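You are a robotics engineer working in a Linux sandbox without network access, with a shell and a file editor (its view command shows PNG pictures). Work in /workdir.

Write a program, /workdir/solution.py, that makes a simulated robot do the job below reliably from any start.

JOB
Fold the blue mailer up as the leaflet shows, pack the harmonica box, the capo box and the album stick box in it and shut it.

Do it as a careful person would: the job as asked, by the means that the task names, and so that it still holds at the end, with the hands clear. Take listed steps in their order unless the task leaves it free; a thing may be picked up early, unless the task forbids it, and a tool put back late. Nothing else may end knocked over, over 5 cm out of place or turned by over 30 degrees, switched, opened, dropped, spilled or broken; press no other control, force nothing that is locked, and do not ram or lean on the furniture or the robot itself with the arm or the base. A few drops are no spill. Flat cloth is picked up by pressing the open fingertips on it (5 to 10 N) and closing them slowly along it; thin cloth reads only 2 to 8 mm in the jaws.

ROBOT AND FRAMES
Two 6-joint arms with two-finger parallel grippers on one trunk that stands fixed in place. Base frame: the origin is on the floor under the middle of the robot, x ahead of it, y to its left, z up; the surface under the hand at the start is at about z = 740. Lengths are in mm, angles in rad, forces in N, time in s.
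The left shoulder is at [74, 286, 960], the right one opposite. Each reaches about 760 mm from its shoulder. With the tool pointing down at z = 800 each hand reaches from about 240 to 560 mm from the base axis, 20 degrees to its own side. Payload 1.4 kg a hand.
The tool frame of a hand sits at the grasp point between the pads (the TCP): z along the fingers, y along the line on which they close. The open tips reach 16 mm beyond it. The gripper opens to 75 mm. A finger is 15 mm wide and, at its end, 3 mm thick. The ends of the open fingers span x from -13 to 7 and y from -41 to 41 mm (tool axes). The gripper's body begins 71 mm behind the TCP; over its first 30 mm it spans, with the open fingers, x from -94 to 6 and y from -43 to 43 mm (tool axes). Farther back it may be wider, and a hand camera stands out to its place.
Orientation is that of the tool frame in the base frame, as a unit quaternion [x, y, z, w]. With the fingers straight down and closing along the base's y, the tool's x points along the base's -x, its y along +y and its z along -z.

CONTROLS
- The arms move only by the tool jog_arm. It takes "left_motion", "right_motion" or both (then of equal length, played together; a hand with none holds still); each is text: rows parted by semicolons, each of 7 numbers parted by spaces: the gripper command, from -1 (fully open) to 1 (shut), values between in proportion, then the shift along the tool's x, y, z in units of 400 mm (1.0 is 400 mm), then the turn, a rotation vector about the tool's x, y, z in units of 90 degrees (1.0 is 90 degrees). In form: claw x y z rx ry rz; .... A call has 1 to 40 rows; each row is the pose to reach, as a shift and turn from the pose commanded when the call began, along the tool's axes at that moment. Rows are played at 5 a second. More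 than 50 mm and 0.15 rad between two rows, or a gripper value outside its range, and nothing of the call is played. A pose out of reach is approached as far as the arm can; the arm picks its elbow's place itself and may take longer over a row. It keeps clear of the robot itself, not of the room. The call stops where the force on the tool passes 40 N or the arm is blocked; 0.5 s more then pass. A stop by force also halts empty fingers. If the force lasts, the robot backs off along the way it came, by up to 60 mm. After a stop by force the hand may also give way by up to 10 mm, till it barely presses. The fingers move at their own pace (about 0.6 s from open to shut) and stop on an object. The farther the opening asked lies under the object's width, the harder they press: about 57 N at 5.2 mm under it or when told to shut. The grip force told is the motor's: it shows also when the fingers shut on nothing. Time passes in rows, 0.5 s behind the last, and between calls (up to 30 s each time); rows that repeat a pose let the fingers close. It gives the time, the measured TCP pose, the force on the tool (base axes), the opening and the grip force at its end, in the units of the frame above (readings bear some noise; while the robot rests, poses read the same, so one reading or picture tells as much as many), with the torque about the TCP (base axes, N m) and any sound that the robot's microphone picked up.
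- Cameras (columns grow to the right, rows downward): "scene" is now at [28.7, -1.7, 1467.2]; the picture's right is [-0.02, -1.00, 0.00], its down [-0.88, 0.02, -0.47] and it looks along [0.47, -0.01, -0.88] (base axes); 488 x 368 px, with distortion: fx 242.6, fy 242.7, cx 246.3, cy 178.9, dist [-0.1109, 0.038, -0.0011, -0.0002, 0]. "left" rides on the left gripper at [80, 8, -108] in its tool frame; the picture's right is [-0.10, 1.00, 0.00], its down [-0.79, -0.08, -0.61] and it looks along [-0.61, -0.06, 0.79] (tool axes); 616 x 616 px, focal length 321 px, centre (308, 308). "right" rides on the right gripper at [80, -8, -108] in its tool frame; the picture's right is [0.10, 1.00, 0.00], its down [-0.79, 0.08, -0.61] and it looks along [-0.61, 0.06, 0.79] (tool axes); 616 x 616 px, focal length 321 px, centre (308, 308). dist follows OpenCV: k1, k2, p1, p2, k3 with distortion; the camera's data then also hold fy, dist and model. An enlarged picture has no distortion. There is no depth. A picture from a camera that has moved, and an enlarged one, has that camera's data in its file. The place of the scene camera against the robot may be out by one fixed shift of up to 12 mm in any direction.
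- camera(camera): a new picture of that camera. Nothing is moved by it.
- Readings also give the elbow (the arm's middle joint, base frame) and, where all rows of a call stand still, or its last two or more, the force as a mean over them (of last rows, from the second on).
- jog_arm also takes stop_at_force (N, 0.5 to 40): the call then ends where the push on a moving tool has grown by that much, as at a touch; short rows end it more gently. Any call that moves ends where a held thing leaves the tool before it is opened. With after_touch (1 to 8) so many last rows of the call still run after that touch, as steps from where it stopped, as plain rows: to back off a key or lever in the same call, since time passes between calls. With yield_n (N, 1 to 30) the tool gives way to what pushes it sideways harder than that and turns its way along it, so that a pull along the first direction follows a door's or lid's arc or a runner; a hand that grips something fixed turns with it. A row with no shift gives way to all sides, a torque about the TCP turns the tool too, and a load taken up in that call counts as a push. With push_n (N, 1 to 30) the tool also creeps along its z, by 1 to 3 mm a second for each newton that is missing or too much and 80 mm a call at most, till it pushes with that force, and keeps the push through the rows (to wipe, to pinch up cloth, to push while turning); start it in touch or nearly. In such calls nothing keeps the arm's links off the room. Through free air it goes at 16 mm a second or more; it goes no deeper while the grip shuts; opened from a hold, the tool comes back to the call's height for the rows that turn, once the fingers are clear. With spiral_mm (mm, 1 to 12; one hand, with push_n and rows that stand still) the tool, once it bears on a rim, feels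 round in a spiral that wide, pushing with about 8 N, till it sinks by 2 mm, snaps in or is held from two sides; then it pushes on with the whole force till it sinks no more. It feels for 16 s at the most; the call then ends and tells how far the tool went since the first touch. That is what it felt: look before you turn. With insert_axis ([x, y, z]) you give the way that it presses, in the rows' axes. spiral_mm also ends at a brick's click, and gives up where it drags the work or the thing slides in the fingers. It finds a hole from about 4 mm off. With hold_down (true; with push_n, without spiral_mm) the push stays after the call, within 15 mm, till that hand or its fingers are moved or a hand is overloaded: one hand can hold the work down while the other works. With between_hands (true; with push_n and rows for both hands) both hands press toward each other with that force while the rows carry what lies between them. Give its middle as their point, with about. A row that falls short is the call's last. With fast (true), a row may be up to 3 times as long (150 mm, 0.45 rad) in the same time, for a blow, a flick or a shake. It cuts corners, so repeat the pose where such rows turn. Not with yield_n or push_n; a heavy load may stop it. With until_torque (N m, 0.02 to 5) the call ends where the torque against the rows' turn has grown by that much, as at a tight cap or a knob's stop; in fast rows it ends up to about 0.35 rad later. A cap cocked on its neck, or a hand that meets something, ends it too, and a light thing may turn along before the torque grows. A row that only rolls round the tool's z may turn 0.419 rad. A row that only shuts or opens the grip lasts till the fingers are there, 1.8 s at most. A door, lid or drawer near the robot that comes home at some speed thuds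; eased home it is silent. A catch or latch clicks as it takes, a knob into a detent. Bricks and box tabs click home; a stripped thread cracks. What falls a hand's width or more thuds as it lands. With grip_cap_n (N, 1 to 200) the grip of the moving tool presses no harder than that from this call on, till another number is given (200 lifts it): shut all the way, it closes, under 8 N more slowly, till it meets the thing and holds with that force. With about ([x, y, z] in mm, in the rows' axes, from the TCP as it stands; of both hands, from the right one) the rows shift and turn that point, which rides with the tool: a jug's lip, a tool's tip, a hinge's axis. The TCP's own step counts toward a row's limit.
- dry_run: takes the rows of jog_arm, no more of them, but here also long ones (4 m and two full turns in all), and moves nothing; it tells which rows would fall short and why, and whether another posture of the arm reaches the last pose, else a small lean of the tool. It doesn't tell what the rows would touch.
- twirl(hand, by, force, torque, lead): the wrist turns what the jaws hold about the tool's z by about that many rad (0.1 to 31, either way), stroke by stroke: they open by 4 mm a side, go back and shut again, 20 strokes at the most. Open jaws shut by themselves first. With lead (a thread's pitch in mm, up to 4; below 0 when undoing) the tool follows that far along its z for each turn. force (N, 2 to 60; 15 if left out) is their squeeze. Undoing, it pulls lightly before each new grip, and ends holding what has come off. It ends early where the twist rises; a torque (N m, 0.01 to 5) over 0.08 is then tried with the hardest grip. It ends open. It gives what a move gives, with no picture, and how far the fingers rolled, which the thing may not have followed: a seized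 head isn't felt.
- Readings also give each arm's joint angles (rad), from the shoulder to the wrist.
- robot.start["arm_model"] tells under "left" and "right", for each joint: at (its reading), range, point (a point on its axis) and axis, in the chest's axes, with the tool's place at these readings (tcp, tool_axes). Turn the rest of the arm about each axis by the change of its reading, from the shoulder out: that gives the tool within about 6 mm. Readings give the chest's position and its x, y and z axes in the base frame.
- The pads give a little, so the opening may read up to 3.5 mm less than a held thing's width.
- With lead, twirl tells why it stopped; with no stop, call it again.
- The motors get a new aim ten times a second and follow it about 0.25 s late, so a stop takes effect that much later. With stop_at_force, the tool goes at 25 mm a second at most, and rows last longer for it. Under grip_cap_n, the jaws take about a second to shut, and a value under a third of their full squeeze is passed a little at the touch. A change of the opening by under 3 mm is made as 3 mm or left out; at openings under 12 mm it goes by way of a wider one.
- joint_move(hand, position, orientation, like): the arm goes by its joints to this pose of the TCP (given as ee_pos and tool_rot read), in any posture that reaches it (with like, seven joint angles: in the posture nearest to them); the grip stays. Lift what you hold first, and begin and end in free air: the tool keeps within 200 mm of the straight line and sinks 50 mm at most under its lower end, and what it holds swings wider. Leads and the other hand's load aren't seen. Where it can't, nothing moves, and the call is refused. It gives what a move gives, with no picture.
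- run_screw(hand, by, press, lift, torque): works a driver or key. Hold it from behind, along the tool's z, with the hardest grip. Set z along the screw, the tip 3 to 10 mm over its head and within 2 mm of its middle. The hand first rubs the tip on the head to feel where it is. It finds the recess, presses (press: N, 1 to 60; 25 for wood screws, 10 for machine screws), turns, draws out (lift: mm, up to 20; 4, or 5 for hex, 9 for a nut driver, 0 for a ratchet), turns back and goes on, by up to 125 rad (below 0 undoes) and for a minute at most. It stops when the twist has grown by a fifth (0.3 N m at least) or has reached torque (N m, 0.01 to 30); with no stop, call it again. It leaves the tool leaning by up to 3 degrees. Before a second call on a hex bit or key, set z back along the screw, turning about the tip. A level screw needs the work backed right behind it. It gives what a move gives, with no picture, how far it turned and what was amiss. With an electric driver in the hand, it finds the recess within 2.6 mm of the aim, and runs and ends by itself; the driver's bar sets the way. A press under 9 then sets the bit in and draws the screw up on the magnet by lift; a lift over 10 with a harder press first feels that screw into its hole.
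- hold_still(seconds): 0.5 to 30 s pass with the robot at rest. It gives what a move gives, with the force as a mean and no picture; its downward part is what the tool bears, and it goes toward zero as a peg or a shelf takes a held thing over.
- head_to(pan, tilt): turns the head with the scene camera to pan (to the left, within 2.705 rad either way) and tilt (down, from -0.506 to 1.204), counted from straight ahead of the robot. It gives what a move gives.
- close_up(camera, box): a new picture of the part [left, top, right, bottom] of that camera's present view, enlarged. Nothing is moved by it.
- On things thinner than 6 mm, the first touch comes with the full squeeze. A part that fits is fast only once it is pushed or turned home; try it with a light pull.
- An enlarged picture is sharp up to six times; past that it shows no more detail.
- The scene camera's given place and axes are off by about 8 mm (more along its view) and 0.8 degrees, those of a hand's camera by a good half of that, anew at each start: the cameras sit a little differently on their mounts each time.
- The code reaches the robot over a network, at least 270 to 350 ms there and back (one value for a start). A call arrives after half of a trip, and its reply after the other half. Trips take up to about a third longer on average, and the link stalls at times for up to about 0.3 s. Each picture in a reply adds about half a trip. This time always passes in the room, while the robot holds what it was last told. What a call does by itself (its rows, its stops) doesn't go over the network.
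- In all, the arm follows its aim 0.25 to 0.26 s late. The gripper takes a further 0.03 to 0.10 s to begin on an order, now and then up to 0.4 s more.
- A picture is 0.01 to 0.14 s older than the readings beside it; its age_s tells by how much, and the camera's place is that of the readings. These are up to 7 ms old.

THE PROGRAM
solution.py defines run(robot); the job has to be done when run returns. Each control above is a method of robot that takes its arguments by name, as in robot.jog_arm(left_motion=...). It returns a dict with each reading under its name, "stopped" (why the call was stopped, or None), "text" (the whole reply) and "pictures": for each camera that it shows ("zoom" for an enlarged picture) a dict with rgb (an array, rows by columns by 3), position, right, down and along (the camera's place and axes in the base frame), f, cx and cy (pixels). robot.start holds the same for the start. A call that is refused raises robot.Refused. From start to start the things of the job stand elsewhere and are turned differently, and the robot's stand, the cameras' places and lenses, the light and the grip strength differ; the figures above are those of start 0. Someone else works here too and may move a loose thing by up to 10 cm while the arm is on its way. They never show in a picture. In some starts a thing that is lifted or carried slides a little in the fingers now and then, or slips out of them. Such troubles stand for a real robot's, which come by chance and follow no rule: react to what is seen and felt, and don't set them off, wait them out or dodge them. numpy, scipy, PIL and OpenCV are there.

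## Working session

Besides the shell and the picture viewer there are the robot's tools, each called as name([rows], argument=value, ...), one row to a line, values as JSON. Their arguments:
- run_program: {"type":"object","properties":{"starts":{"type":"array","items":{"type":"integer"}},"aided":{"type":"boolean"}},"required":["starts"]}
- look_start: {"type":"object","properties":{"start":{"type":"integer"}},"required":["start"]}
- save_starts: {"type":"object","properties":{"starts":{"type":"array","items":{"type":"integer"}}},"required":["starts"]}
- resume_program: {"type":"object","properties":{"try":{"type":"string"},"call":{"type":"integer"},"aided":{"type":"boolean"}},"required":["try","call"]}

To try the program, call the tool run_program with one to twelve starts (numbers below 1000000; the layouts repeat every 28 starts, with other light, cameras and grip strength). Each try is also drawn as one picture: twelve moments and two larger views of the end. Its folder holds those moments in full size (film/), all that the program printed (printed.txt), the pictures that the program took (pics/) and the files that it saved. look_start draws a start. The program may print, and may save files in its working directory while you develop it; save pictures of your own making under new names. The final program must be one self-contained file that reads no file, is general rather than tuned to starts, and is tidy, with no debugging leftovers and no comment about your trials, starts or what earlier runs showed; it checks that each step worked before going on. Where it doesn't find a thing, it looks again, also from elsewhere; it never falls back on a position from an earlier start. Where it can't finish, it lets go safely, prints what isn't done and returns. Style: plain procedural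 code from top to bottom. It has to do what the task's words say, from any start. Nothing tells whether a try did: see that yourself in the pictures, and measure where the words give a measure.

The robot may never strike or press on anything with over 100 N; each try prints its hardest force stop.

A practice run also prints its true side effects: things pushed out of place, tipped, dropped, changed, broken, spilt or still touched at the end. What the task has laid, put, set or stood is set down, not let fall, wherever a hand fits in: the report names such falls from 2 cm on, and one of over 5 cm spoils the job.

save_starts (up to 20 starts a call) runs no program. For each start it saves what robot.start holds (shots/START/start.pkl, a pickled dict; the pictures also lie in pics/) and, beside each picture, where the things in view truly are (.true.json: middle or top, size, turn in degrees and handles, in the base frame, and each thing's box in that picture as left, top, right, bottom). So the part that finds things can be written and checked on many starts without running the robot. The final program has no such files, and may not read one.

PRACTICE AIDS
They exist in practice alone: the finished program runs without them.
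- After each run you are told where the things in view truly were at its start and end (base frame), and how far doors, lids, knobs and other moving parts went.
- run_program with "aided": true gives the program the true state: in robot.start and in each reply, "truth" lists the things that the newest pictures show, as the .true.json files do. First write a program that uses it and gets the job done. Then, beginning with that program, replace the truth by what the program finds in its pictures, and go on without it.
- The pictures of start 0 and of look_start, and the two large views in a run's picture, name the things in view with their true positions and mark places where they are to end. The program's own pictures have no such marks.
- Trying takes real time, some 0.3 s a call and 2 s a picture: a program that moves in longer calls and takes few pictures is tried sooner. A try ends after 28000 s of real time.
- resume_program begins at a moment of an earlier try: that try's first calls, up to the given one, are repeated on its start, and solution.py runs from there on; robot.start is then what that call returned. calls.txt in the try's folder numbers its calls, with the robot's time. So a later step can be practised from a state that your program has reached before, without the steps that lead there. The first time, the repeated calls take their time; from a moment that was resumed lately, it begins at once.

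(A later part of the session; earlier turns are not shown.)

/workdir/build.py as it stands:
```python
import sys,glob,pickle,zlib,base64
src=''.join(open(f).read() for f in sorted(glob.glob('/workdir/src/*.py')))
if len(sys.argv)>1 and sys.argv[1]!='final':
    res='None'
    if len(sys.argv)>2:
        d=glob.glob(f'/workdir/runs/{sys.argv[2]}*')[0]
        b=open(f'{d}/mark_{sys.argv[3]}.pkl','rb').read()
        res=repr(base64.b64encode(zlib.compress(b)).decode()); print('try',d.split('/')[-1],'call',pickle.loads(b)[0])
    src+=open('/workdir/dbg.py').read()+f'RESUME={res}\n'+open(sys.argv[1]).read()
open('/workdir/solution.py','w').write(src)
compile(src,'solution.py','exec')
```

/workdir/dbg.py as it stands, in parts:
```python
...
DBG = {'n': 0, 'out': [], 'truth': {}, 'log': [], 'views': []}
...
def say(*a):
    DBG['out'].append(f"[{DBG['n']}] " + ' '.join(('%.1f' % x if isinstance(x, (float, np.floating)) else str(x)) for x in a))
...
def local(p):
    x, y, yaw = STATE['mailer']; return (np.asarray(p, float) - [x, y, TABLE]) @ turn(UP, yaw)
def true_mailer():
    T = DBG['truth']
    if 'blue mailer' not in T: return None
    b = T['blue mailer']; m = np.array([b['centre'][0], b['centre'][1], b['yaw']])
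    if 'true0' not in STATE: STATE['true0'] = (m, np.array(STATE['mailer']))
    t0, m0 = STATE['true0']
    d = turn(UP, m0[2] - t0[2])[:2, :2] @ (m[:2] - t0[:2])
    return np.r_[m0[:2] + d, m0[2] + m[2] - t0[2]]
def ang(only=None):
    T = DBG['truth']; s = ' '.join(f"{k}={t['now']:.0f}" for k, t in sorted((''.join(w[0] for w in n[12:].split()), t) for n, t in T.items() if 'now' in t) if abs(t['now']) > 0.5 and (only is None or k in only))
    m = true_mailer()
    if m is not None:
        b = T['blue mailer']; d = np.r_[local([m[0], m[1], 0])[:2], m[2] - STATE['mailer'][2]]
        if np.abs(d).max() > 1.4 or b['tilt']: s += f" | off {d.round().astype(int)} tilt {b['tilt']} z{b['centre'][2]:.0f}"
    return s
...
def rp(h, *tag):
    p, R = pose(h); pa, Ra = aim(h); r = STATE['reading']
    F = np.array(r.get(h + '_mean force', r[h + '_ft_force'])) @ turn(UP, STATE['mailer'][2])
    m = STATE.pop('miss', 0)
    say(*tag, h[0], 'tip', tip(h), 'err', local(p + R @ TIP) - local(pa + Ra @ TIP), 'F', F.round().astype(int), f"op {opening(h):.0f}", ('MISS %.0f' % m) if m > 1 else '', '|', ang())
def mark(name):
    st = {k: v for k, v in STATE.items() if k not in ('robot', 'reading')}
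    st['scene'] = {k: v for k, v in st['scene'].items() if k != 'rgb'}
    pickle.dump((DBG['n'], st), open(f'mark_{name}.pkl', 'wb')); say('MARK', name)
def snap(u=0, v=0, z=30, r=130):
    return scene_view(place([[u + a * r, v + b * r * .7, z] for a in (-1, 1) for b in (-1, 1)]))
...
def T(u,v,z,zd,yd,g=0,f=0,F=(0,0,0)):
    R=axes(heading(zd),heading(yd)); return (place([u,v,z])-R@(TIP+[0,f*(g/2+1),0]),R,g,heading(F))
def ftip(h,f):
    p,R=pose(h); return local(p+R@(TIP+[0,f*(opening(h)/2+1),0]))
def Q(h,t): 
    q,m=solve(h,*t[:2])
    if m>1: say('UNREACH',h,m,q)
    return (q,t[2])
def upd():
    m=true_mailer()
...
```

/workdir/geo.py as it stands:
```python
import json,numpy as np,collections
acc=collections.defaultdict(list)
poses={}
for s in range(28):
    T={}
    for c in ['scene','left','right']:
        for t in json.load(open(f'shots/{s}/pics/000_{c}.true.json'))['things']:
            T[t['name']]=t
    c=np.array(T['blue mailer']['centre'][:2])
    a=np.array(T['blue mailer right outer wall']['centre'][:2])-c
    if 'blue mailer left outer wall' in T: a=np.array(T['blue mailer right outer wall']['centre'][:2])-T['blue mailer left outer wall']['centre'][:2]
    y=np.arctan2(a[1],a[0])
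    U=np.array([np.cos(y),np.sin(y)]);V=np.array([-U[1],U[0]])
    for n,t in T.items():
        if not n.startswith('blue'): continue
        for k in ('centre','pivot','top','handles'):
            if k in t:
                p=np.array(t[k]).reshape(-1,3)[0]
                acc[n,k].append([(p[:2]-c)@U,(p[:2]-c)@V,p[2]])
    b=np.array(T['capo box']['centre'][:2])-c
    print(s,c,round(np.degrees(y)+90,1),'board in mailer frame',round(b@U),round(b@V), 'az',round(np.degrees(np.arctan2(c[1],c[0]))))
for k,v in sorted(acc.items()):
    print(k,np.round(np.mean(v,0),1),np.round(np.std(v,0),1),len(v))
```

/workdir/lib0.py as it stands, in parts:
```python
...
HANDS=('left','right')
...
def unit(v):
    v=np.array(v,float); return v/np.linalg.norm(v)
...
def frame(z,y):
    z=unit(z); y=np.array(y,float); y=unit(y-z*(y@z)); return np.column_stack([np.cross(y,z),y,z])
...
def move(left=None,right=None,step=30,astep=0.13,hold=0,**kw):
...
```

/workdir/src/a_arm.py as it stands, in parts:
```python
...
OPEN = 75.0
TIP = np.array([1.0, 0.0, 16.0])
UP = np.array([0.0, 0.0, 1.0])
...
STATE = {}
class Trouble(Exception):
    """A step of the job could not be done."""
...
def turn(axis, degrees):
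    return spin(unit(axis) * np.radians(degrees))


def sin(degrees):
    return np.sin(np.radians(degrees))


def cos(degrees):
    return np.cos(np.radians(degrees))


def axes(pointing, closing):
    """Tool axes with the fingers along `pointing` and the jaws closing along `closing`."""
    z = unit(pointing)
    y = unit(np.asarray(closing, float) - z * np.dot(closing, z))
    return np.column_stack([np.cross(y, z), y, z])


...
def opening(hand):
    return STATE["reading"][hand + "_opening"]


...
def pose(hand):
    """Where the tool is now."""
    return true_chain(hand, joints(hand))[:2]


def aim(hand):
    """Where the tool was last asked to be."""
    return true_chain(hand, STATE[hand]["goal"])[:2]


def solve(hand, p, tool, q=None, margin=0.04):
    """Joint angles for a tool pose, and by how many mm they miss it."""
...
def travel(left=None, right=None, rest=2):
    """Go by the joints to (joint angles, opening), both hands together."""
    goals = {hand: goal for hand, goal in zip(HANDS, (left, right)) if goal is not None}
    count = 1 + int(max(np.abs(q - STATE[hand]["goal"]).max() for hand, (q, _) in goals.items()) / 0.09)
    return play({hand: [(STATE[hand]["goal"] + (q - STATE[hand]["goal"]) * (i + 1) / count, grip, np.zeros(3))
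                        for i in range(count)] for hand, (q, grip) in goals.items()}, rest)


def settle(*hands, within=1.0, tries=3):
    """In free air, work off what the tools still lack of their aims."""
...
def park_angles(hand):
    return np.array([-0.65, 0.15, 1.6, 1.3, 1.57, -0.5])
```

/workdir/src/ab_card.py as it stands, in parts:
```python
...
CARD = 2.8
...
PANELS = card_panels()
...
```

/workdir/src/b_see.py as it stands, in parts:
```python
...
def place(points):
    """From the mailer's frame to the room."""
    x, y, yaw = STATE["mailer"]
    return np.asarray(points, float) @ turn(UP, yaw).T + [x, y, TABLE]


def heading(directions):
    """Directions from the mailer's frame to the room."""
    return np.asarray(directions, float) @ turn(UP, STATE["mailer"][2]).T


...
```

```bash
cd /workdir; cat src/b_see.py; cat chk.py; cat off.py; cat mont.py; cat e13.py; cat e11.py
```

```text
# ---------------------------------------------------------------- cameras

# Free edges of the flat blank's right half, as runs of (u, v) with the card on their left.
BLANK_EDGES = [
    [(11, -131.8), (100.5, -131.8)],
    [(100.5, -130), (130, -127.7), (154.4, -114), (154.4, -66)],
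    [(156, -60.2), (176.6, -60.2)],
    [(176.6, -56.3), (253.3, -53), (253.3, -43)],
    [(253.3, -18), (253.3, 18)],
    [(253.3, 43), (253.3, 53), (176.6, 56.4)],
    [(176.6, 60.3), (156, 60.3)],
    [(154.4, 66), (154.4, 114.3), (130, 128.1), (115, 129.4)],
    [(125.8, 145.2), (135.9, 154.2), (145.6, 166.6), (155, 181.6), (155, 215.7), (92.3, 238.4)],
    [(87.2, 247), (87.2, 288)],
    [(64, 310.9), (0, 310.9)],
]
CAMERA_AT = {"left": np.array([80.0, 8.0, -108.0]), "right": np.array([80.0, -8.0, -108.0])}


def view_of(picture):
    """A camera as a dict with its place, its axes as columns, and its lens."""
    view = {key: picture[key] for key in ("rgb", "f", "cx", "cy", "fy", "dist") if key in picture}
    columns = np.column_stack([picture["right"], picture["down"], picture["along"]])
    view.update(at=np.array(picture["position"], float), axes=Rotation.from_matrix(columns).as_matrix())
    return view


def project(view, points):
    x, y, depth = ((np.atleast_2d(points) - view["at"]) @ view["axes"]).T
    depth = np.maximum(depth, 1e-3)
    x, y = x / depth, y / depth
    if "dist" in view:
        k1, k2, p1, p2, k3 = view["dist"]
        r2 = x * x + y * y
        scale = 1 + k1 * r2 + k2 * r2 ** 2 + k3 * r2 ** 3
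        x, y = (x * scale + 2 * p1 * x * y + p2 * (r2 + 2 * x * x),
                y * scale + p1 * (r2 + 2 * y * y) + 2 * p2 * x * y)
    return np.column_stack([view["cx"] + view["f"] * x, view["cy"] + view.get("fy", view["f"]) * y])


def nudged(view, change):
    return dict(view, at=view["at"] + change[:3], axes=spin(change[3:]) @ view["axes"])


def scene_view(points=None):
    """A picture of the scene camera, enlarged round these points if any are given."""
    if points is None:
        picture = call("camera", camera="scene")["pictures"]["scene"]
    else:
        pixels = project(STATE["scene"], points)
        low, high = pixels.min(0) - 4, pixels.max(0) + 4
        size = STATE["scene_size"]
        half = np.clip(((high - low) / size).max(), 1 / 6, 1) * size / 2
        middle = np.clip((low + high) / 2, half, size - half)
        box = np.round(np.r_[middle - half, middle + half]).astype(int)
        picture = call("close_up", camera="scene", box=box.tolist())["pictures"]["zoom"]
    return dict(view_of(picture), at=STATE["scene"]["at"], axes=STATE["scene"]["axes"])


def hand_camera(hand, q, errors=None):
    """Place and axes of a hand's camera at these joint angles."""
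    errors = STATE[hand]["errors"] if errors is None else errors
    p, tool = true_chain(hand, q, errors)[:2]
    at, looks = STATE[hand]["camera"]
    return p + tool @ (at + errors[12:15]), tool @ spin(errors[15:18]) @ looks


def hand_view(hand):
    view = view_of(call("camera", camera=hand)["pictures"][hand])
    view["at"], view["axes"] = hand_camera(hand, joints(hand))
    view["hand"], view["joints"], view["opening"] = hand, joints(hand), opening(hand)
    return view


def blueness(rgb):
    soft = cv2.GaussianBlur(rgb.astype(np.float32), (0, 0), 0.8)
    return (soft[..., 2] - soft[..., 0]) / (soft[..., 2] + soft[..., 0] + 12), soft[..., 0]


def from_above(view, image, height, corner, size, grain):
    """An image laid out on a level plane: rows along x and columns along y from `corner`."""
    x, y = np.meshgrid(corner[0] + grain * np.arange(size[0]), corner[1] + grain * np.arange(size[1]), indexing="ij")
    pixels = project(view, np.column_stack([x.ravel(), y.ravel(), np.full(x.size, height)])) - 0.5
    pixels = pixels.reshape(*size, 2).astype(np.float32)
    return cv2.remap(image, pixels[..., 0], pixels[..., 1], cv2.INTER_LINEAR)


def place(points):
    """From the mailer's frame to the room."""
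    x, y, yaw = STATE["mailer"]
    return np.asarray(points, float) @ turn(UP, yaw).T + [x, y, TABLE]


def heading(directions):
    """Directions from the mailer's frame to the room."""
    return np.asarray(directions, float) @ turn(UP, STATE["mailer"][2]).T


def blank_outline():
    points, outward = [], []
    for run in BLANK_EDGES:
        for a, b in zip(np.array(run[:-1], float), np.array(run[1:], float)):
            along = unit(b - a)
            for distance in np.arange(2.5, np.linalg.norm(b - a) - 2.4, 4):
                u, v = a + distance * along
                points += [(u, v, CARD), (-u, v, CARD)]
                outward += [(along[1], -along[0], 0), (-along[1], -along[0], 0)]
    return np.array(points), np.array(outward)


def find_blank(view):
    """Set the mailer's pose to where the blank's shape best covers the blue; gives the share covered."""
    grain, corner, size = 4.0, np.array([-100.0, -800.0]), (300, 400)
    blue = from_above(view, (blueness(view["rgb"])[0] > 0).astype(np.float32), TABLE + CARD, corner, size, grain)
    half = np.array([point for run in BLANK_EDGES for point in run], float)
    shape = np.vstack([half, half[::-1] * [-1, 1]])
    best = (-1, None)
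    for yaw in np.arange(-180, 180, 3.0):
        stamp = np.zeros((171, 171), np.float32)
        corners = (shape @ turn(UP, yaw)[:2, :2].T / grain + 85)[:, ::-1]
        cv2.fillPoly(stamp, [np.round(corners * 16).astype(np.int32)], 1.0, shift=4)
        cover = cv2.filter2D(blue, -1, stamp / stamp.sum(), borderType=cv2.BORDER_CONSTANT)
        cell = np.unravel_index(cover.argmax(), size)
        if cover[cell] > best[0]:
            best = (cover[cell], np.r_[corner + grain * np.array(cell), yaw])
    STATE["mailer"] = best[1]
    return best[0]


def blue_edges(view, points, outward, maps, reach):
    """Near each outline point, the pixel where blue card gives way to the table."""
    pixels = project(view, points)
    along = project(view, points + 0.5 * np.cross(UP, outward)) - pixels
    normal = np.column_stack([along[:, 1], -along[:, 0]])
    normal /= np.linalg.norm(normal, axis=1)[:, None] + 1e-9
    normal *= np.sign(((project(view, points + 0.5 * outward) - pixels) * normal).sum(1))[:, None]
    steps = np.arange(-reach - 4, reach + 4.01, 0.5)
    grid = pixels[:, None] + steps[None, :, None] * normal[:, None] - 0.5
    blue, red = (map_coordinates(m, [grid[..., 1], grid[..., 0]], order=1, cval=np.nan) for m in maps)
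    border = (blue[:, :-16] > 0) & (blue[:, 16:] < -0.2) & (red[:, 16:] > np.maximum(1.5 * red[:, :-16], 40))
    slope = np.nan_to_num(blue[:, 7:-9] - blue[:, 9:-7])
    score = slope * border * (1 - 0.3 * np.abs(steps[8:-8]) / max(reach, 30))
    each, peak = np.arange(len(points)), np.clip(score.argmax(1), 1, score.shape[1] - 2)
    before, top, after = (slope[each, peak + i] for i in (-1, 0, 1))
    offset = steps[8:-8][peak] + 0.5 * np.clip(0.5 * (after - before) / np.maximum(2 * top - before - after, 1e-6), -1, 1)
    return pixels + offset[:, None] * normal, normal, score[each, peak] > 0.02


def camera_on_blank(view, reaches):
    """The camera's pose from the flat blank's outline, with the fit's weight matrix; None if it fails."""
    points, outward = blank_outline()
    points, outward, maps = place(points), heading(outward), blueness(view["rgb"])
    for reach in reaches:
        found, normal, good = blue_edges(view, points, outward, maps, reach)
        if good.sum() < 50:
            return None

        def gaps(change):
            return ((project(nudged(view, change), points[good]) - found[good]) * normal[good]).sum(1)

        change = np.zeros(6)
        for k in range(6):
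            gap = gaps(change)
            slopes = np.column_stack([(gaps(change + d) - gap) / d.sum() for d in np.diag([0.1] * 3 + [1e-4] * 3)])
            weight = 1 / (1 + (gap / max(0.7, reach / (3 + 2 * k))) ** 2)
            firmness = slopes.T @ (slopes * weight[:, None])
            change -= np.linalg.solve(firmness + reach * np.diag([0.01] * 3 + [10] * 3), slopes.T @ (weight * gap))
        gap = gaps(change)
        view = nudged(view, change)
    if (np.abs(gap) < 1.2).sum() < max(60, 0.75 * len(gap)):
        return None
    return dict(view, firmness=firmness)


def fit_arm(hand, sights):
    """Joint offsets, mounting error and camera error that explain the camera poses seen."""
    spread = np.r_[[0.02, 0.025, 0.025, 0.06, 0.04, 0.03], [15, 12, 6], [0.008, 0.008, 0.015], [6] * 3, [0.007] * 3]
    usual = np.r_[np.zeros(10), -0.012, np.zeros(7)]
    floor = np.diag([0.4] * 3 + [0.002] * 3) ** 2
    whiten = [np.linalg.inv(np.linalg.cholesky(2 * np.linalg.inv(s["firmness"]) + floor)) for s in sights]

    def misfit(scaled):
        errors, rows = usual + scaled * spread, [scaled]
        for sight, weight in zip(sights, whiten):
            at, looks = hand_camera(hand, sight["joints"], errors)
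            rows.append(weight @ np.r_[at - sight["at"], spin_of(looks @ sight["axes"].T)])
        return np.concatenate(rows)

    fit = least_squares(misfit, (STATE[hand]["errors"] - usual) / spread, loss="soft_l1", f_scale=2.0, max_nfev=30)
    STATE[hand]["errors"] = usual + fit.x * spread
    return np.abs(fit.fun[18:]).reshape(-1, 6).max(1)


def calibrate_arm(hand):
    """Look at the flat blank from several sides and fit the arm's errors to the pictures."""
    side = 1 if hand == "right" else -1
    foot = STATE[hand]["point"][0]
    sights = []
    # tip place in the mailer's frame, lean outward and inward from the shoulder, roll
    for u, v, z, out, inward, roll in (
            (60, 40, 190, 0, 0, 0), (150, 40, 110, 10, 30, -60), (20, -10, 100, 35, 10, 0), (-30, 60, 120, 15, -25, 60),
            (60, 150, 110, 5, 0, -75), (130, 10, 90, -15, 35, 10), (40, 40, 130, 30, 20, 70), (80, 60, 90, 10, -20, -20),
            (100, 0, 160, 10, 0, 30), (0, 100, 160, 25, 10, -30), (120, 100, 150, 20, 0, 0)):
        p = place([side * u, v, z])
        p[0] = max(p[0], 290)
        ahead = unit((p - foot) * [1, 1, 0])
        across = np.cross(UP, ahead)
        for extra in (0, 10, 20, 30, 40):
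            tool = (turn(across, -out - extra) @ turn(ahead, side * inward) @ axes(-UP, across) @ turn(UP, side * roll))
            q, miss = solve(hand, p, tool, margin=0.15)
            if miss < 1:
                break
        if miss > 1 or not travel(**{hand: (q, 0.0)}, rest=4):
            continue
        note_lag(hand)
        sight = camera_on_blank(hand_view(hand), (45, 45, 25, 12, 6, 3, 3) if len(sights) < 3 else (25, 12, 6, 3, 3))
        if sight is not None:
            sights.append(sight)
            misfits = fit_arm(hand, sights)
        if len(sights) >= 8:
            break
    return len(sights) >= 5 and np.median(misfits) < 2.5 and (misfits > 5).sum() <= 1


def calibrate_scene():
    """Find the blank and set the scene camera's pose by its outline."""
    STATE["scene"] = view_of(call("camera", camera="scene")["pictures"]["scene"])
    STATE["scene_size"] = np.array(STATE["scene"]["rgb"].shape[1::-1], float)
    if find_blank(STATE["scene"]) < 0.6:
        return False
    outline = place(blank_outline()[0])
    view = camera_on_blank(scene_view(outline + 0.08 * (outline - outline.mean(0))), (14, 8, 4, 3, 3))
    if view is None:
        return False
    STATE["scene"].update(at=view["at"], axes=view["axes"])
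    return True


def begin(robot):
    STATE.clear()
    STATE.update(robot=robot, reading=robot.start)
    for hand in HANDS:
        set_up_arm(hand, robot.start)
        view = view_of(robot.start["pictures"][hand])
        p, tool = pose(hand)
        STATE[hand]["camera"] = (CAMERA_AT[hand], tool.T @ view["axes"])
        swing(hand, park_angles(hand))


def survey():
    """Find the blank and calibrate the cameras and arms on it."""
    for _ in range(3):
        if not calibrate_scene():
            continue
        for hand in HANDS[::-1]:
            good = calibrate_arm(hand)
            move(**{hand: (aim(hand)[0] + 60 * UP,)}, rest=0)
            travel(**{hand: (park_angles(hand), 0.0)})
            if not good:
                break
        else:
            return
    raise Trouble("the flat mailer was not found")
# offline geometry checker
from off import *
from scipy.spatial import cKDTree
def _poly_pts(poly,st):
    poly=np.array(poly,np.float32); lo,hi=poly.min(0),poly.max(0); out=[]
    for a,b in zip(poly,np.roll(poly,-1,0)):
        n=max(1,int(np.linalg.norm(b-a)/st)); out+=[a+(b-a)*i/n for i in range(n)]
    for x in np.arange(lo[0]+st/2,hi[0],st):
        for y in np.arange(lo[1]+st/2,hi[1],st):
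            if cv2.pointPolygonTest(poly,(float(x),float(y)),True)>st/3: out.append((x,y))
    return np.array(out)
def _box(lo,hi,st=9):
    g=[np.linspace(a,b,max(2,int((b-a)/st)+2)) for a,b in zip(lo,hi)]
    P=np.array(np.meshgrid(*g)).reshape(3,-1).T
    return P[((P==lo)|(P==hi)).any(1)]
FP=_poly_pts([(7,16),(-5,16),(-50,-37),(-75,-52),(-75,-62),(7,-62)],5)
FT=np.interp(-FP[:,1],[-16,14,62],[2.2,8,26])
BODY=_box((-98,-50,-95),(7,50,-62))
CAM=np.vstack([_box((-20,-7,-135),(85,7,-122)),_box((74,-15,-142),(108,15,-108))])
def gripper(hand,g):
    f=[np.column_stack([FP[:,0],s*(g/2+t*FT),FP[:,1]]) for s in (1,-1) for t in (0,1)]
    cam=CAM+[0,8 if hand=='left' else -8,0]*(CAM[:,:1]>70)
    P=np.vstack(f+[BODY,cam]); n=len(FP)
    tag=np.array(['fing']*4*n+['body']*len(BODY)+['cam']*len(CAM),dtype='U6'); tag[:4*n][np.tile(FP[:,1]>-2,4)]='tip'
    return P,tag
def arm_cloud(hand,q,g,true=True):
    p,R,J,A=(true_chain if true else chain)(hand,q)
    P,tag=gripper(hand,g); P=p+P@R.T; r=np.zeros(len(P))
    S=[]
    def cap(a,b,rad,name):
        for s in np.linspace(0,1,max(2,int(np.linalg.norm(b-a)/12))): S.append((*(a+(b-a)*s),rad,name))
    w=p+R@[-44.1,0,-166.3]
    cap(p+R@[-44.1,0,-110],w,31,'mot')
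    cap(w,w-A[4]*58,33,'j5')
    d=unit(J[3]-w)
    cap(w-A[4]*58,J[3]-A[4]*30,30,'j5')
    cap(J[3]-A[3]*14,J[3]+A[3]*14,33,'j4')
    # forearm: 245 along, 60 across
    e=J[3]-J[2]; a=np.arctan2(60,245); ax=spin(A[3]*a)@unit(e); ax2=spin(-A[3]*a)@unit(e)
    up=J[3]-245*(ax if ax[2]<ax2[2] else ax2)
    cap(up,J[3],30,'fore'); cap(J[2],up,45,'elb'); cap(J[1],J[2],33,'upper')
    P=np.vstack([P,[s[:3] for s in S]]); r=np.r_[r,[s[3] for s in S]]; tag=np.r_[tag,[s[4] for s in S]]
    return P,r,tag
def arm_arm(a,b):
    from scipy.spatial.distance import cdist
    d=cdist(a[0][::1],b[0][::1])-a[1][:,None]-b[1][None]; i,j=np.unravel_index(d.argmin(),d.shape)
    return d[i,j],a[2][i],b[2][j]
def arm_plate(a,x=165,z=866):
    d=np.hypot(np.maximum(a[0][:,0]-x,0),np.maximum(np.abs(a[0][:,2]-z+10)-10,0))-a[1]; d[a[2]=='upper']=999
    return d.min(),a[2][d.argmin()]
def panel_dist(P,name,folds):
    o=folded(name,[[0,0,0],[1,0,0],[0,1,0],[0,0,1]],folds); L=(P-o[0])@(o[1:]-o[0]).T
    poly=np.array(PANELS[name][3],float); a,b=poly,np.roll(poly,-1,0); e=b-a
    w=L[:,None,:2]-a; t=np.clip((w*e).sum(2)/(e*e).sum(1),0,1); d=np.linalg.norm(w-t[...,None]*e,axis=2).min(1)
    ins=(e[:,0]*w[...,1]-e[:,1]*w[...,0]>=0).all(1)
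    return np.hypot(np.where(ins,0,d),L[:,2])-1.4
def loc(p):
    x,y,yaw=STATE['mailer']; return (np.asarray(p,float)-[x,y,TABLE])@turn(UP,yaw)
def arm_card(c,folds,touch=()):
    P=loc(c[0]); best=(999,'','')
    for n in PANELS:
        d=panel_dist(P,n,folds)-c[1]
        flat=abs(folded(n,np.c_[np.array(PANELS[n][3]),np.zeros(len(PANELS[n][3]))],folds)[:,2]).max()<2
        if n in touch or flat: d[(c[2]=='tip')|(c[2]=='fing')]=999
        if d.min()<best[0]: best=(d.min(),str(c[2][d.argmin()]),n)
    d=P[:,2]-c[1]; d[c[2]=='tip']=999; d[(c[2]=='fing')]+=3
    if d.min()<best[0]: best=(d.min(),str(c[2][d.argmin()]),'table')
    return best
def setm(x,y,psi): STATE['mailer']=np.array([x,y,psi-90.])
def T(u,v,z,zd,yd,g=0,f=0,F=(0,0,0)):
    R=axes(heading(zd),heading(yd)); return (place([u,v,z])-R@(TIP+[0,f*(g/2+1),0]),R,g,heading(F))
def jmargin(h,q):
    r=STATE[h]['range']; m=np.minimum(q-r[:,0],r[:,1]-q); m[2]=min(m[2],q[2]-0.25); return m.min(),int(m.argmin())+1
def check(h,way,other=None,q=None):
    # way: list of (waypoint, folds, touch)
    out=dict(miss=0,jm=(9,0),card=(999,),plate=(999,),arm=(999,))
    for k,(w,folds,touch) in enumerate(way):
        q,m=solve(h,w[0],w[1],q); c=arm_cloud(h,q,w[2])
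        out['miss']=max(out['miss'],m); out['jm']=min(out['jm'],jmargin(h,q)+(k,))
        out['card']=min(out['card'],arm_card(c,folds,touch)+(k,)); out['plate']=min(out['plate'],arm_plate(c)+(k,))
        if other is not None: out['arm']=min(out['arm'],arm_arm(c,other)+(k,))
    return out
def fmt(o):
    f=lambda t:' '.join('%.2g'%x if isinstance(x,float) and abs(x)<3 else '%.0f'%x if isinstance(x,float) else str(x) for x in t)
    return f"miss {o['miss']:.0f} | jm {f(o['jm'])} | card {f(o['card'])} | plate {f(o['plate'])}"+(f" | arm {f(o['arm'])}" if o['arm'][0]<999 else '')
def tool(az,tilt,roll):
    z=np.array([cos(az)*sin(tilt),sin(az)*sin(tilt),-cos(tilt)]); y=np.array([-sin(az),cos(az),0])
    return z,turn(z,roll)@y
def W(p,o,g=0,f=0): return T(*p,*tool(*o),g,f)
def score(o): return min(o['card'][0],o['plate'][0]-10,o['arm'][0]-10,o['jm'][0]*150-o['miss']*3)
def cloud(h,w): return arm_cloud(h,solve(h,w[0],w[1])[0],w[2])
# offline helpers
import pickle,glob,sys,numpy as np,cv2
exec(''.join(open(f).read() for f in sorted(glob.glob('/workdir/src/*.py'))))
np.set_printoptions(precision=1,suppress=True,linewidth=220)
def start(s=0):
    st=pickle.load(open(f'/workdir/shots/{s}/start.pkl','rb')); STATE.update(reading=st)
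    for h in HANDS: set_up_arm(h,st)
    return st
def rundir(r): return sorted(glob.glob('/workdir/runs/*'))[-1] if r=='last' else glob.glob(f'/workdir/runs/{r}*')[0]
def loadrun(r):
    L,V=pickle.load(open(rundir(r)+'/log.pkl','rb'))
    for v in V: v['rgb']=cv2.imdecode(v['png'],1)
    return L,V
def loadmark(r,m):
    n,st=pickle.load(open(f'{rundir(r)}/mark_{m}.pkl','rb')); STATE.update(st); return n
import sys,glob,numpy as np,cv2,os
# usage: mont.py run cols [scale] nums...
run=sys.argv[1]
run=sorted(glob.glob('runs/*'))[-1] if run=='last' else glob.glob(f'runs/{run}*')[0]
cols=int(sys.argv[2]); sc=float(sys.argv[3])
fs=sorted(glob.glob(run+'/pics/*.png'))
sel=sys.argv[4:]
if sel:
    out=[]
    for s in sel:
        a,b=(s.split('-')+[s])[:2] if '-' in s else (s,s)
        out+=[f for f in fs if int(a)<=int(os.path.basename(f).split('_')[0])<=int(b)]
    fs=out
else: fs=[f for f in fs if not os.path.basename(f).startswith('000')]
L=[]
for f in fs:
    im=cv2.imread(f); 
    im=(255*(im/255.)**0.7).astype(np.uint8)
    k=sc*488/im.shape[1]; im=cv2.resize(im,None,fx=k,fy=k,interpolation=cv2.INTER_AREA if k<1 else cv2.INTER_CUBIC)
    cv2.putText(im,os.path.basename(f)[:-4],(3,14),0,0.5,(0,255,255),1); L.append(im)
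rows=[]
for i in range(0,len(L),cols):
    r=L[i:i+cols]; H=max(x.shape[0] for x in r); Wd=L[0].shape[1]
    r=[cv2.copyMakeBorder(x[:,:Wd],0,H-x.shape[0],0,max(0,Wd-x.shape[1]),0) for x in r]+[np.zeros((H,Wd,3),np.uint8)]*(cols-len(r))
    rows.append(np.hstack(r))
cv2.imwrite('tmp/m.png',np.vstack(rows)); print(run,len(L))
def experiment():
    dragx('left',(-160,0),(0,0,0),(385,190,-15)); lift('left'); rp('left')
    dragx('left',(-160,0),(0,0,0),(385,150,25)); lift('left'); rp('left')
    flipx('left',(20,-131.8),[0,-1,0],-1,20,12,(4,20,44))
    upd(); holdx('right',(35,-25),(135,48,90),14)
    flipx('left',(-118,128.8),[0,1,0],1,20,12,(4,20,55),gap=72); upd()
    mark('flipped')
    o=(0,60,-90); B=lambda u,r,a: W((u,59+r*cos(a),1.4+r*sin(a)),o)
    move(left=[W((-200,100,130),o),B(-190,145,20),B(-175,145,6),B(-122,145,5)]); rp('left','under'); snap(-60,100,50,150)
    for a in (30,50,75,100,118):
        move(left=[B(-122,140,a-10),B(-122,140,a)],step=10); rp('left',a)
    snap(-60,50,100,170)
    move(left=[B(-120,135,90),B(-120,135,60),B(-120,90,52),B(-88,62,52)],step=15); rp('left','behind'); snap(-60,50,100,170)
    for a in (80,100,119):
        move(left=[B(-88,62,a-10),B(-88,62,a)],step=6); rp('left',a)
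    snap(-60,50,100,170)
    move(left=[B(-88,62,100),B(-88,62,70),B(-200,100,65)],step=10); rp('left','away'); rp('right')
    lift('right',60); park('left','right'); say(ang()); snap(0,30,60,260)
    mark('back')
def experiment():
    rng=np.random.default_rng(1); robot=STATE['robot']; data=[]
    for h in HANDS: swing(h,np.array([0,0.5,1.4,0.9,1.57,0]))
    q0={h:STATE[h]['sent'].copy() for h in HANDS}
    def sample(h,c,sp):
        s=1 if h=='left' else -1
        for _ in range(200):
            p=c+rng.normal(0,sp,3)*[1,1,.7]; p[2]=max(p[2],745)
            t=rng.uniform(0,62); az=rng.normal(-s*70,55)
            z=np.array([sin(t)*cos(az),sin(t)*sin(az),-cos(t)]); r=rng.uniform(0,360)
            R=axes(z,[cos(r),sin(r),0])
            q,m=solve(h,p-R@TIP,R,q0[h]+[s*0.3*0,0.5,-.3,0,0,0])
            if m<0.5: return q
        return None
    for n in range(520):
        mode='pair' if n<400 else 'body'
        if mode=='pair':
            c=np.array([rng.uniform(300,450),rng.uniform(-20,170),rng.uniform(750,800)])
            q={h:sample(h,c,30) for h in HANDS}
        else:
            h=HANDS[n%2]; s=1 if h=='left' else -1
            q=dict(q0); q[h]=sample(h,np.array([rng.uniform(170,290),s*rng.uniform(-150,350),770]),15)
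        if any(v is None for v in q.values()): continue
        g={h:rng.choice([0,0,40,75]) for h in HANDS}
        shares=np.r_[np.linspace(0,.55,9)[1:],np.linspace(.55,1,33)[1:]]
        mo={}; path={}
        for h in HANDS:
            p0,t0=chain(h,q0[h])[:2]; L=[]; path[h]=[q0[h]+(q[h]-q0[h])*s for s in shares]
            for qq in path[h]:
                p,t=chain(h,qq)[:2]
                L.append(' '.join('%.5f'%x for x in [1-2*g[h]/OPEN,*(t0.T@(p-p0)/400),*(spin_of(t0.T@t)/(np.pi/2))]))
            mo[h+'_motion']=';'.join(L)
        try: r=robot.dry_run(**mo); txt=r['text']
        except robot.Refused as e: txt='REFUSED '+str(e)
        data.append((mode,path,g,txt))
        if n in (0,1,2,400,401): say(txt[:500])
    pickle.dump(data,open('dry.pkl','wb'))
```

View /workdir/start0/pics/000_scene.png

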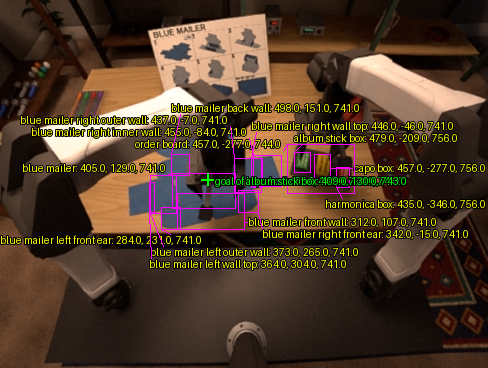

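```bash
cd /workdir; cat > src/c_hands.py <<'EOF'


# ---------------------------------------------------------------- hand work on the mailer

def at(point, lean, grip=0.0, finger=0, force=(0, 0, 0), mirror=1):
    """A waypoint with a fingertip at a point of the mailer's frame.

    `lean` is (camera, tilt, pitch): the azimuth of the hand's camera side, the fingers' tilt from
    straight down toward a quarter turn left of it, and their pitch away from it.  `finger` is 0 for
    the middle between the tips, else +1 for the finger that a positive tilt lowers or -1 for the other.
    """
    camera, tilt, pitch = lean
    flip = np.array([mirror, 1, 1])
    x = heading(flip * [cos(camera), sin(camera), 0])
    tool = np.column_stack([x, np.cross(-UP, x), -UP]) @ turn([1, 0, 0], mirror * tilt) @ turn([0, 1, 0], -pitch)
    tip = TIP + [0, mirror * finger * (grip / 2 + 1), 0]
    return place(flip * point) - tool @ tip, tool, grip, heading(flip * force)


def raised(waypoint, height):
    return waypoint[0] + height * UP, waypoint[1], waypoint[2], np.zeros(3)


def angles_for(hand, waypoint):
    q, miss = solve(hand, *waypoint[:2])
    if miss > 8:
        raise Trouble(f"a place is out of the {hand} hand's reach")
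    return q, waypoint[2]


def go_to(**waypoints):
    travel(**{hand: angles_for(hand, waypoint) for hand, waypoint in waypoints.items()}, rest=0)


def rise(*hands, height=90):
    """Take the pressure off and go straight up."""
    move(**{hand: [raised((*aim(hand), None), 0), raised((*aim(hand), None), height)] for hand in hands}, rest=0)


def park(*hands):
    travel(**{hand: (park_angles(hand), 0.0) for hand in hands})


def bear_down(newtons, height=90, **waypoints):
    """Come down from above and press the fingertips on these places."""
    go_to(**{hand: raised(w, height) for hand, w in waypoints.items()})
    move(**{hand: raised(w, 9) for hand, w in waypoints.items()})
    settle(*waypoints, within=1.5)
    move(**{hand: [w, (*w[:3], -newtons * UP)] for hand, w in waypoints.items()})


def reaching(hand, spot):
    """A waypoint with the shut fingers on a spot of the room, leaning outward as far as the reach needs."""
    away = (spot - STATE[hand]["point"][0]) * [1, 1, 0]
    across = np.cross(UP, unit(away))
    tool = turn(across, -np.interp(np.linalg.norm(away), [400, 540, 600], [0, 28, 44])) @ axes(-UP, across)
    return spot - tool @ TIP, tool, 0.0, np.zeros(3)


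def slide(goal, spots):
    """Press both hands on the best two of these spots of the mailer and slide it to a new pose."""
    start = np.array(STATE["mailer"])
    track = []
    for share in np.linspace(0, 1, 2 + int(max(np.abs(goal - start) * [1, 1, 3]) / 20)):
        STATE["mailer"] = start + (goal - start) * share
        track.append(place(spots))
    track = np.array(track)
    cost = {}
    for hand in HANDS:
        reach = np.linalg.norm((track - STATE[hand]["point"][0])[..., :2], axis=2)
        cost[hand] = (np.maximum(reach - 470, 0) + 4 * np.maximum(reach - 580, 0) + 4 * np.maximum(290 - reach, 0)
                      + 4 * np.maximum(290 - track[..., 0], 0)).max(0)
    apart = (track[:, :, None, 1] - track[:, None, :, 1]).min(0)
    total = cost["left"][:, None] + cost["right"] + 4 * np.maximum(150 - apart, 0) + 0.3 * np.maximum(300 - apart, 0)
    chosen = dict(zip(HANDS, np.unravel_index(total.argmin(), total.shape)))
    bear_down(6, **{hand: reaching(hand, track[0, k]) for hand, k in chosen.items()})
    ways = {hand: [] for hand in HANDS}
    for hand, k in chosen.items():
        for last, spot in zip(track[:-1, k], track[1:, k]):
            pull = (spot - last) / max(np.linalg.norm(spot - last), 3)
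            ways[hand].append((*reaching(hand, spot)[:3], 6 * (0.45 * pull - UP)))
    move(**ways, step=20, rest=3)
    rise(*HANDS)


def flip(hand, edge, out, camera, span, top):
    """Pinch a flat panel between its free edge and its face and roll the hand, so that it keeps a bend."""
    way = np.sign(sin(out - camera))
    outward = np.array([cos(out), sin(out), 0])
    edge = np.array([*edge, CARD])

    def rolled(angle, width, foot, grip, newtons):
        middle = edge - outward * foot + (outward * cos(angle) + UP * sin(angle)) * width / 2
        return at(middle, (camera, way * angle, 0), grip, force=-newtons * UP)

    bear_down(20, **{hand: rolled(-2.4, span + 3, span, span + 3, 0)})
    foot = span - 1.5
    move(**{hand: rolled(-2.4, span, foot, 0.0, 20)}, rest=8, grip_cap_n=12)
    for angle in (4, 20, top):
        move(**{hand: rolled(angle, span, foot, 0.0, 20)}, step=2)
        if opening(hand) < span - 14:
            break
    back = max(angle - 33, -2.4)
    move(**{hand: rolled(back, span, foot, 0.0, 20)}, step=4)
    move(**{hand: rolled(back, span, foot, OPEN, 0)}, rest=4, grip_cap_n=200)
    rise(hand)


def arc(wall, along, radius, angle):
    """A point that swings with a wall of the floor: `along` its crease, `radius` out and `angle` up."""
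    _, crease, out, _ = PANELS[wall]
    out = np.array([*out, 0.0])
    return np.array([*crease, CARD / 2]) + along * np.abs(np.cross(UP, out)) + radius * (out * cos(angle) + UP * sin(angle))
EOF
python3 - <<'EOF'
import re
s=open('/workdir/dbg.py').read()
s=s[:s.index('def T(u,v')]+'''def ftip(h,f):
    p,R=pose(h); return local(p+R@(TIP+[0,f*(opening(h)/2+1),0]))
def upd():
    m=true_mailer()
    if m is not None: STATE['mailer']=m
def now(n): return DBG['truth'].get('blue mailer '+n,{}).get('now',-99)
'''
open('/workdir/dbg.py','w').write(s)
EOF
mkdir -p old; mv e[0-9]*.py geo.py kin.py lib0.py vis0.py t2.py old/
cat > e.py <<'EOF'
def experiment():
    spots=np.array([(s*u,v,CARD) for s in (-1,1) for u,v in [(0,0),(70,0),(140,0),(220,0),(125,-95),(50,-100),(125,95),(50,95),(60,190),(125,195)]])
    slide(np.array([360,200,15-90.]),spots); rp('left'); rp('right'); park('right'); upd(); say(STATE['mailer'])
    mark('p1')
    flip('left',(20,-131.8),-90,180,72,44); rp('left','front'); upd()
    flip('left',(253.3,0),0,-90,68,50); rp('left','ri'); upd()
    flip('left',(-253.3,0),180,-90,68,50); rp('left','li'); upd()
    flip('left',(-155,198),180,-90,61,50); rp('left','lw'); upd()
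    park('left'); say(ang()); snap(0,60,20,290)
    mark('flipped')
EOF
python3 build.py e.py 007 cal
```

```text
try 007_start0 call 41
```

resume_program(try="007_start0", call=41, aided=true)

```text
start 0: the program ran to its end; ended at 150 s after 20 calls; force stops 0; side effects: none; picture: runs/020_start0/film.png
truly, at the start (base frame, mm): blue mailer middle [405.0, 129.0, 741.0], turned -77.0 degrees; harmonica box middle [435.0, -346.0, 756.0], turned 162.0 degrees; blue mailer inside top [409.0, 130.0, 743.0], turned -77.0 degrees; capo box middle [457.0, -277.0, 756.0], turned 162.0 degrees; album stick box middle [479.0, -209.0, 756.0], turned 162.0 degrees; blue mailer front wall middle [312.0, 107.0, 741.0], turned to 0.0 degrees (shut 90.0, open 0.0); blue mailer right front ear middle [342.0, -15.0, 741.0], turned to -0.0 degrees (shut 90.0, open 0.0); order board middle [457.0, -277.0, 744.0], turned 162.0 degrees; blue mailer right inner wall middle [455.0, -84.0, 741.0], turned to 0.0 degrees (shut 90.0, open 0.0); blue mailer right wall top middle [446.0, -46.0, 741.0], turned to 0.0 degrees (shut 90.0, open 0.0); blue mailer left front ear middle [284.0, 231.0, 741.0], turned to -0.0 degrees (shut 90.0, open 0.0); blue mailer right outer wall middle [437.0, -7.0, 741.0], turned to -0.0 degrees (shut 90.0, open 0.0); blue mailer left outer wall middle [373.0, 265.0, 741.0], turned to -0.0 degrees (shut 90.0, open 0.0); blue mailer back wall middle [498.0, 151.0, 741.0], turned to -0.0 degrees (shut 90.0, open 0.0); blue mailer right back ear middle [525.0, 28.0, 741.0], turned to 0.0 degrees (shut 90.0, open 0.0); blue mailer left wall top middle [364.0, 304.0, 741.0], turned to 0.0 degrees (shut 90.0, open 0.0)
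truly, at the end (base frame, mm): blue mailer middle [381.0, 180.0, 742.0], turned -76.0 degrees; harmonica box middle [435.0, -346.0, 756.0], turned 162.0 degrees; blue mailer inside top [385.0, 181.0, 743.0], turned -76.0 degrees; capo box middle [457.0, -277.0, 756.0], turned 162.0 degrees; album stick box middle [479.0, -209.0, 756.0], turned 162.0 degrees; blue mailer front wall middle [290.0, 157.0, 751.0], turned to 14.5 degrees (shut 90.0, open 0.0); blue mailer right front ear middle [322.0, 34.0, 750.0], turned to 0.0 degrees (shut 90.0, open 0.0); blue mailer right outer wall middle [416.0, 44.0, 742.0], turned to 0.0 degrees (shut 90.0, open 0.0); blue mailer left front ear middle [260.0, 279.0, 750.0], turned to 0.0 degrees (shut 90.0, open 0.0); blue mailer right wall top middle [425.0, 5.0, 742.0], turned to -0.0 degrees (shut 90.0, open 0.0); blue mailer back wall middle [474.0, 203.0, 742.0], turned to -0.1 degrees (shut 90.0, open 0.0); blue mailer left outer wall middle [347.0, 315.0, 742.0], turned to 0.0 degrees (shut 90.0, open 0.0); blue mailer right back ear middle [504.0, 80.0, 742.0], turned to 0.0 degrees (shut 90.0, open 0.0); blue mailer right inner wall middle [435.0, -33.0, 742.0], turned to 0.0 degrees (shut 90.0, open 0.0); blue mailer left wall top middle [337.0, 354.0, 742.0], turned to -0.0 degrees (shut 90.0, open 0.0); blue mailer left back ear middle [442.0, 325.0, 742.0], turned to 0.0 degrees (shut 90.0, open 0.0)
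truly, parts that move: blue mailer front wall turns from 90 (shut) to 0 (open) degrees: 0 at the start, 0 to 45.5 on the way, 14.5 at the end; blue mailer right front ear turns from 90 (shut) to 0 (open) degrees: -0 at the start, -0 to -0 on the way, 0 at the end; blue mailer right inner wall turns from 90 (shut) to 0 (open) degrees: 0 at the start, 0 to 0.1 on the way, 0 at the end; blue mailer right wall top turns from 90 (shut) to 0 (open) degrees: 0 at the start, -0.1 to 0 on the way, -0 at the end; blue mailer left front ear turns from 90 (shut) to 0 (open) degrees: -0 at the start, -0 to -0 on the way, 0 at the end; blue mailer right outer wall turns from 90 (shut) to 0 (open) degrees: -0 at the start, -0 to -0 on the way, 0 at the end; blue mailer left outer wall turns from 90 (shut) to 0 (open) degrees: -0 at the start, -0 to -0 on the way, 0 at the end; blue mailer back wall turns from 90 (shut) to 0 (open) degrees: -0 at the start, -0.1 to -0 on the way, -0.1 at the end
^^^^^^^^^^^^^^^^^^^^^^^^^^^^^^^^^^^^^^^^^^^^^^^^^^^^^^^
  File "solution.py", line 652, in bear_down
    go_to(**{hand: raised(w, height) for hand, w in waypoints.items()})
    ~~~~~^^^^^^^^^^^^^^^^^^^^^^^^^^^^^^^^^^^^^^^^^^^^^^^^^^^^^^^^^^^^^^
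  File "solution.py", line 638, in go_to
    travel(**{hand: angles_for(hand, waypoint) for hand, waypoint in waypoints.items()}, rest=0)
                    ~~~~~~~~~~^^^^^^^^^^^^^^^^
  File "solution.py", line 633, in angles_for
    raise Trouble(f"a place is out of the {hand} hand's reach")
<run_path>.Trouble: a place is out of the left hand's reach
```

```bash
cd /workdir; cat $(ls -d runs/* | tail -1)/out.txt; python3 mont.py last 1 1.6
```

```text
[47] l tip [-124.6  100.7   93.7] err [0.4 5.7 0.9] F [-1  0 -1] op 0  |  | off [24  6  1] tilt 0 z742
[47] r tip [216.7   8.3 100.2] err [-3.3  8.4  7.4] F [ 0 -1  0] op 0  |  | off [24  6  1] tilt 0 z742
[48] [372.2 178.2 -74. ]
[48] MARK p1
[61] front l tip [ 26.7 -92.7  99.5] err [ 6.7  4.  -0.2] F [-1  0  0] op 75  | fw=14 | off [ 0 -2  0] tilt 0 z742
[61] Traceback (most recent call last):
  File "solution.py", line 783, in run
    experiment()
    ~~~~~~~~~~^^
  File "solution.py", line 801, in experiment
    flip('left',(253.3,0),0,-90,68,50); rp('left','ri'); upd()
    ~~~~^^^^^^^^^^^^^^^^^^^^^^^^^^^^^^
  File "solution.py", line 702, in flip
    bear_down(20, **{hand: rolled(-2.4, span + 3, span, span + 3, 0)})
    ~~~~~~~~~^^^^^^^^^^^^^^^^^^^^^^^^^^^^^^^^^^^^^^^^^^^^^^^^^^^^^^^^^
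  File "solution.py", line 652, in bear_down
    go_to(**{hand: raised(w, height) for hand, w in waypoints.items()})
    ~~~~~^^^^^^^^^^^^^^^^^^^^^^^^^^^^^^^^^^^^^^^^^^^^^^^^^^^^^^^^^^^^^^
  File "solution.py", line 638, in go_to
    travel(**{hand: angles_for(hand, waypoint) for hand, waypoint in waypoints.items()}, rest=0)
                    ~~~~~~~~~~^^^^^^^^^^^^^^^^
  File "solution.py", line 633, in angles_for
    raise Trouble(f"a place is out of the {hand} hand's reach")
<run_path>.Trouble: a place is out of the left hand's reach
Traceback (most recent call last):
  File "/workdir/mont.py", line 26, in <module>
    cv2.imwrite('tmp/m.png',np.vstack(rows)); print(run,len(L))
                            ~~~~~~~~~^^^^^^
ValueError: need at least one array to concatenate
```

```bash
cd /workdir; cat >> dbg.py <<'EOF'
_rise=rise
def rise(*hands,**k):
    if STATE.get('verbose'):
        for h in hands: rp(h,'before rise')
    _rise(*hands,**k)
EOF
cat > e.py <<'EOF'
def experiment():
    spots=np.array([(s*u,v,CARD) for s in (-1,1) for u,v in [(0,0),(70,0),(140,0),(220,0),(125,-95),(50,-100),(125,95),(50,95),(60,190),(125,195)]])
    STATE['verbose']=1
    slide(np.array([360,200,15-90.]),spots); upd(); say(STATE['mailer'])
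    slide(np.array([360,200,15-90.]),spots); park('right'); upd(); say(STATE['mailer'])
    STATE['verbose']=0
    mark('p1')
    flip('left',(20,-131.8),-90,180,72,44); rp('left','front'); upd()
    flip('left',(-253.3,0),180,-90,68,50); rp('left','li'); upd()
    flip('left',(-155,198),180,-90,61,50); rp('left','lw'); upd()
    park('left')
    flip('right',(253.3,0),0,-90,68,50); rp('right','ri'); upd()
    park('right'); say(ang()); snap(0,60,20,290)
    mark('flipped')
EOF
python3 build.py e.py 007 cal
```

```text
try 007_start0 call 41
```

resume_program(try="007_start0", call=41, aided=true)

```text
start 0: the program ran to its end; ended at 258 s after 66 calls; force stops 0; side effects: none; picture: runs/021_start0/film.png
truly, at the start (base frame, mm): blue mailer middle [405.0, 129.0, 741.0], turned -77.0 degrees; harmonica box middle [435.0, -346.0, 756.0], turned 162.0 degrees; blue mailer inside top [409.0, 130.0, 743.0], turned -77.0 degrees; capo box middle [457.0, -277.0, 756.0], turned 162.0 degrees; album stick box middle [479.0, -209.0, 756.0], turned 162.0 degrees; blue mailer front wall middle [312.0, 107.0, 741.0], turned to 0.0 degrees (shut 90.0, open 0.0); blue mailer right front ear middle [342.0, -15.0, 741.0], turned to -0.0 degrees (shut 90.0, open 0.0); order board middle [457.0, -277.0, 744.0], turned 162.0 degrees; blue mailer right inner wall middle [455.0, -84.0, 741.0], turned to 0.0 degrees (shut 90.0, open 0.0); blue mailer right wall top middle [446.0, -46.0, 741.0], turned to 0.0 degrees (shut 90.0, open 0.0); blue mailer left front ear middle [284.0, 231.0, 741.0], turned to -0.0 degrees (shut 90.0, open 0.0); blue mailer right outer wall middle [437.0, -7.0, 741.0], turned to -0.0 degrees (shut 90.0, open 0.0);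 blue mailer left outer wall middle [373.0, 265.0, 741.0], turned to -0.0 degrees (shut 90.0, open 0.0); blue mailer back wall middle [498.0, 151.0, 741.0], turned to -0.0 degrees (shut 90.0, open 0.0); blue mailer right back ear middle [525.0, 28.0, 741.0], turned to 0.0 degrees (shut 90.0, open 0.0); blue mailer left wall top middle [364.0, 304.0, 741.0], turned to 0.0 degrees (shut 90.0, open 0.0)
truly, at the end (base frame, mm): blue mailer middle [375.0, 191.0, 742.0], turned -76.0 degrees; harmonica box middle [435.0, -346.0, 756.0], turned 162.0 degrees; blue mailer inside top [379.0, 192.0, 743.0], turned -76.0 degrees; capo box middle [457.0, -277.0, 756.0], turned 162.0 degrees; album stick box middle [479.0, -209.0, 756.0], turned 162.0 degrees; blue mailer left inner wall middle [323.0, 402.0, 751.0], turned to 17.1 degrees (shut 90.0, open 0.0); blue mailer left wall top middle [332.0, 365.0, 742.0], turned to -1.5 degrees (shut 90.0, open 0.0); blue mailer left outer wall middle [341.0, 327.0, 742.0], turned to 0.2 degrees (shut 90.0, open 0.0); blue mailer left front ear middle [254.0, 291.0, 750.0], turned to 0.1 degrees (shut 90.0, open 0.0); blue mailer left back ear middle [436.0, 336.0, 742.0], turned to 0.1 degrees (shut 90.0, open 0.0); purple mini plug middle [542.0, 607.0, 754.0], turned 90.0 degrees; blue mailer left lid wing middle [530.0, 351.0, 749.0], turned to 15.2 degrees (shut 90.0, open 0.0); order board middle [457.0, -277.0, 744.0], turned 162.0 degrees; red mini plug middle [542.0, 639.0, 754.0], turned 90.0 degrees; green mini plug middle [542.0, 671.0, 754.0], turned 90.0 degrees; blue mailer front wall middle [284.0, 168.0, 751.0], turned to 14.6 degrees (shut 90.0, open 0.0)
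truly, parts that move: blue mailer front wall turns from 90 (shut) to 0 (open) degrees: 0 at the start, 0 to 45.2 on the way, 14.6 at the end; blue mailer right front ear turns from 90 (shut) to 0 (open) degrees: -0 at the start, -0 to -0 on the way, 0 at the end; blue mailer right inner wall turns from 90 (shut) to 0 (open) degrees: 0 at the start, 0 to 16.5 on the way, 5.7 at the end; blue mailer right wall top turns from 90 (shut) to 0 (open) degrees: 0 at the start, -3.2 to 1 on the way, -1.6 at the end; blue mailer left front ear turns from 90 (shut) to 0 (open) degrees: -0 at the start, -0 to 0.1 on the way, 0.1 at the end; blue mailer right outer wall turns from 90 (shut) to 0 (open) degrees: -0 at the start, -0 to 0.1 on the way, 0.1 at the end; blue mailer left outer wall turns from 90 (shut) to 0 (open) degrees: -0 at the start, -0 to 0.2 on the way, 0.2 at the end; blue mailer back wall turns from 90 (shut) to 0 (open) degrees: -0 at the start, -0 to -0 on the way, -0 at the end
```

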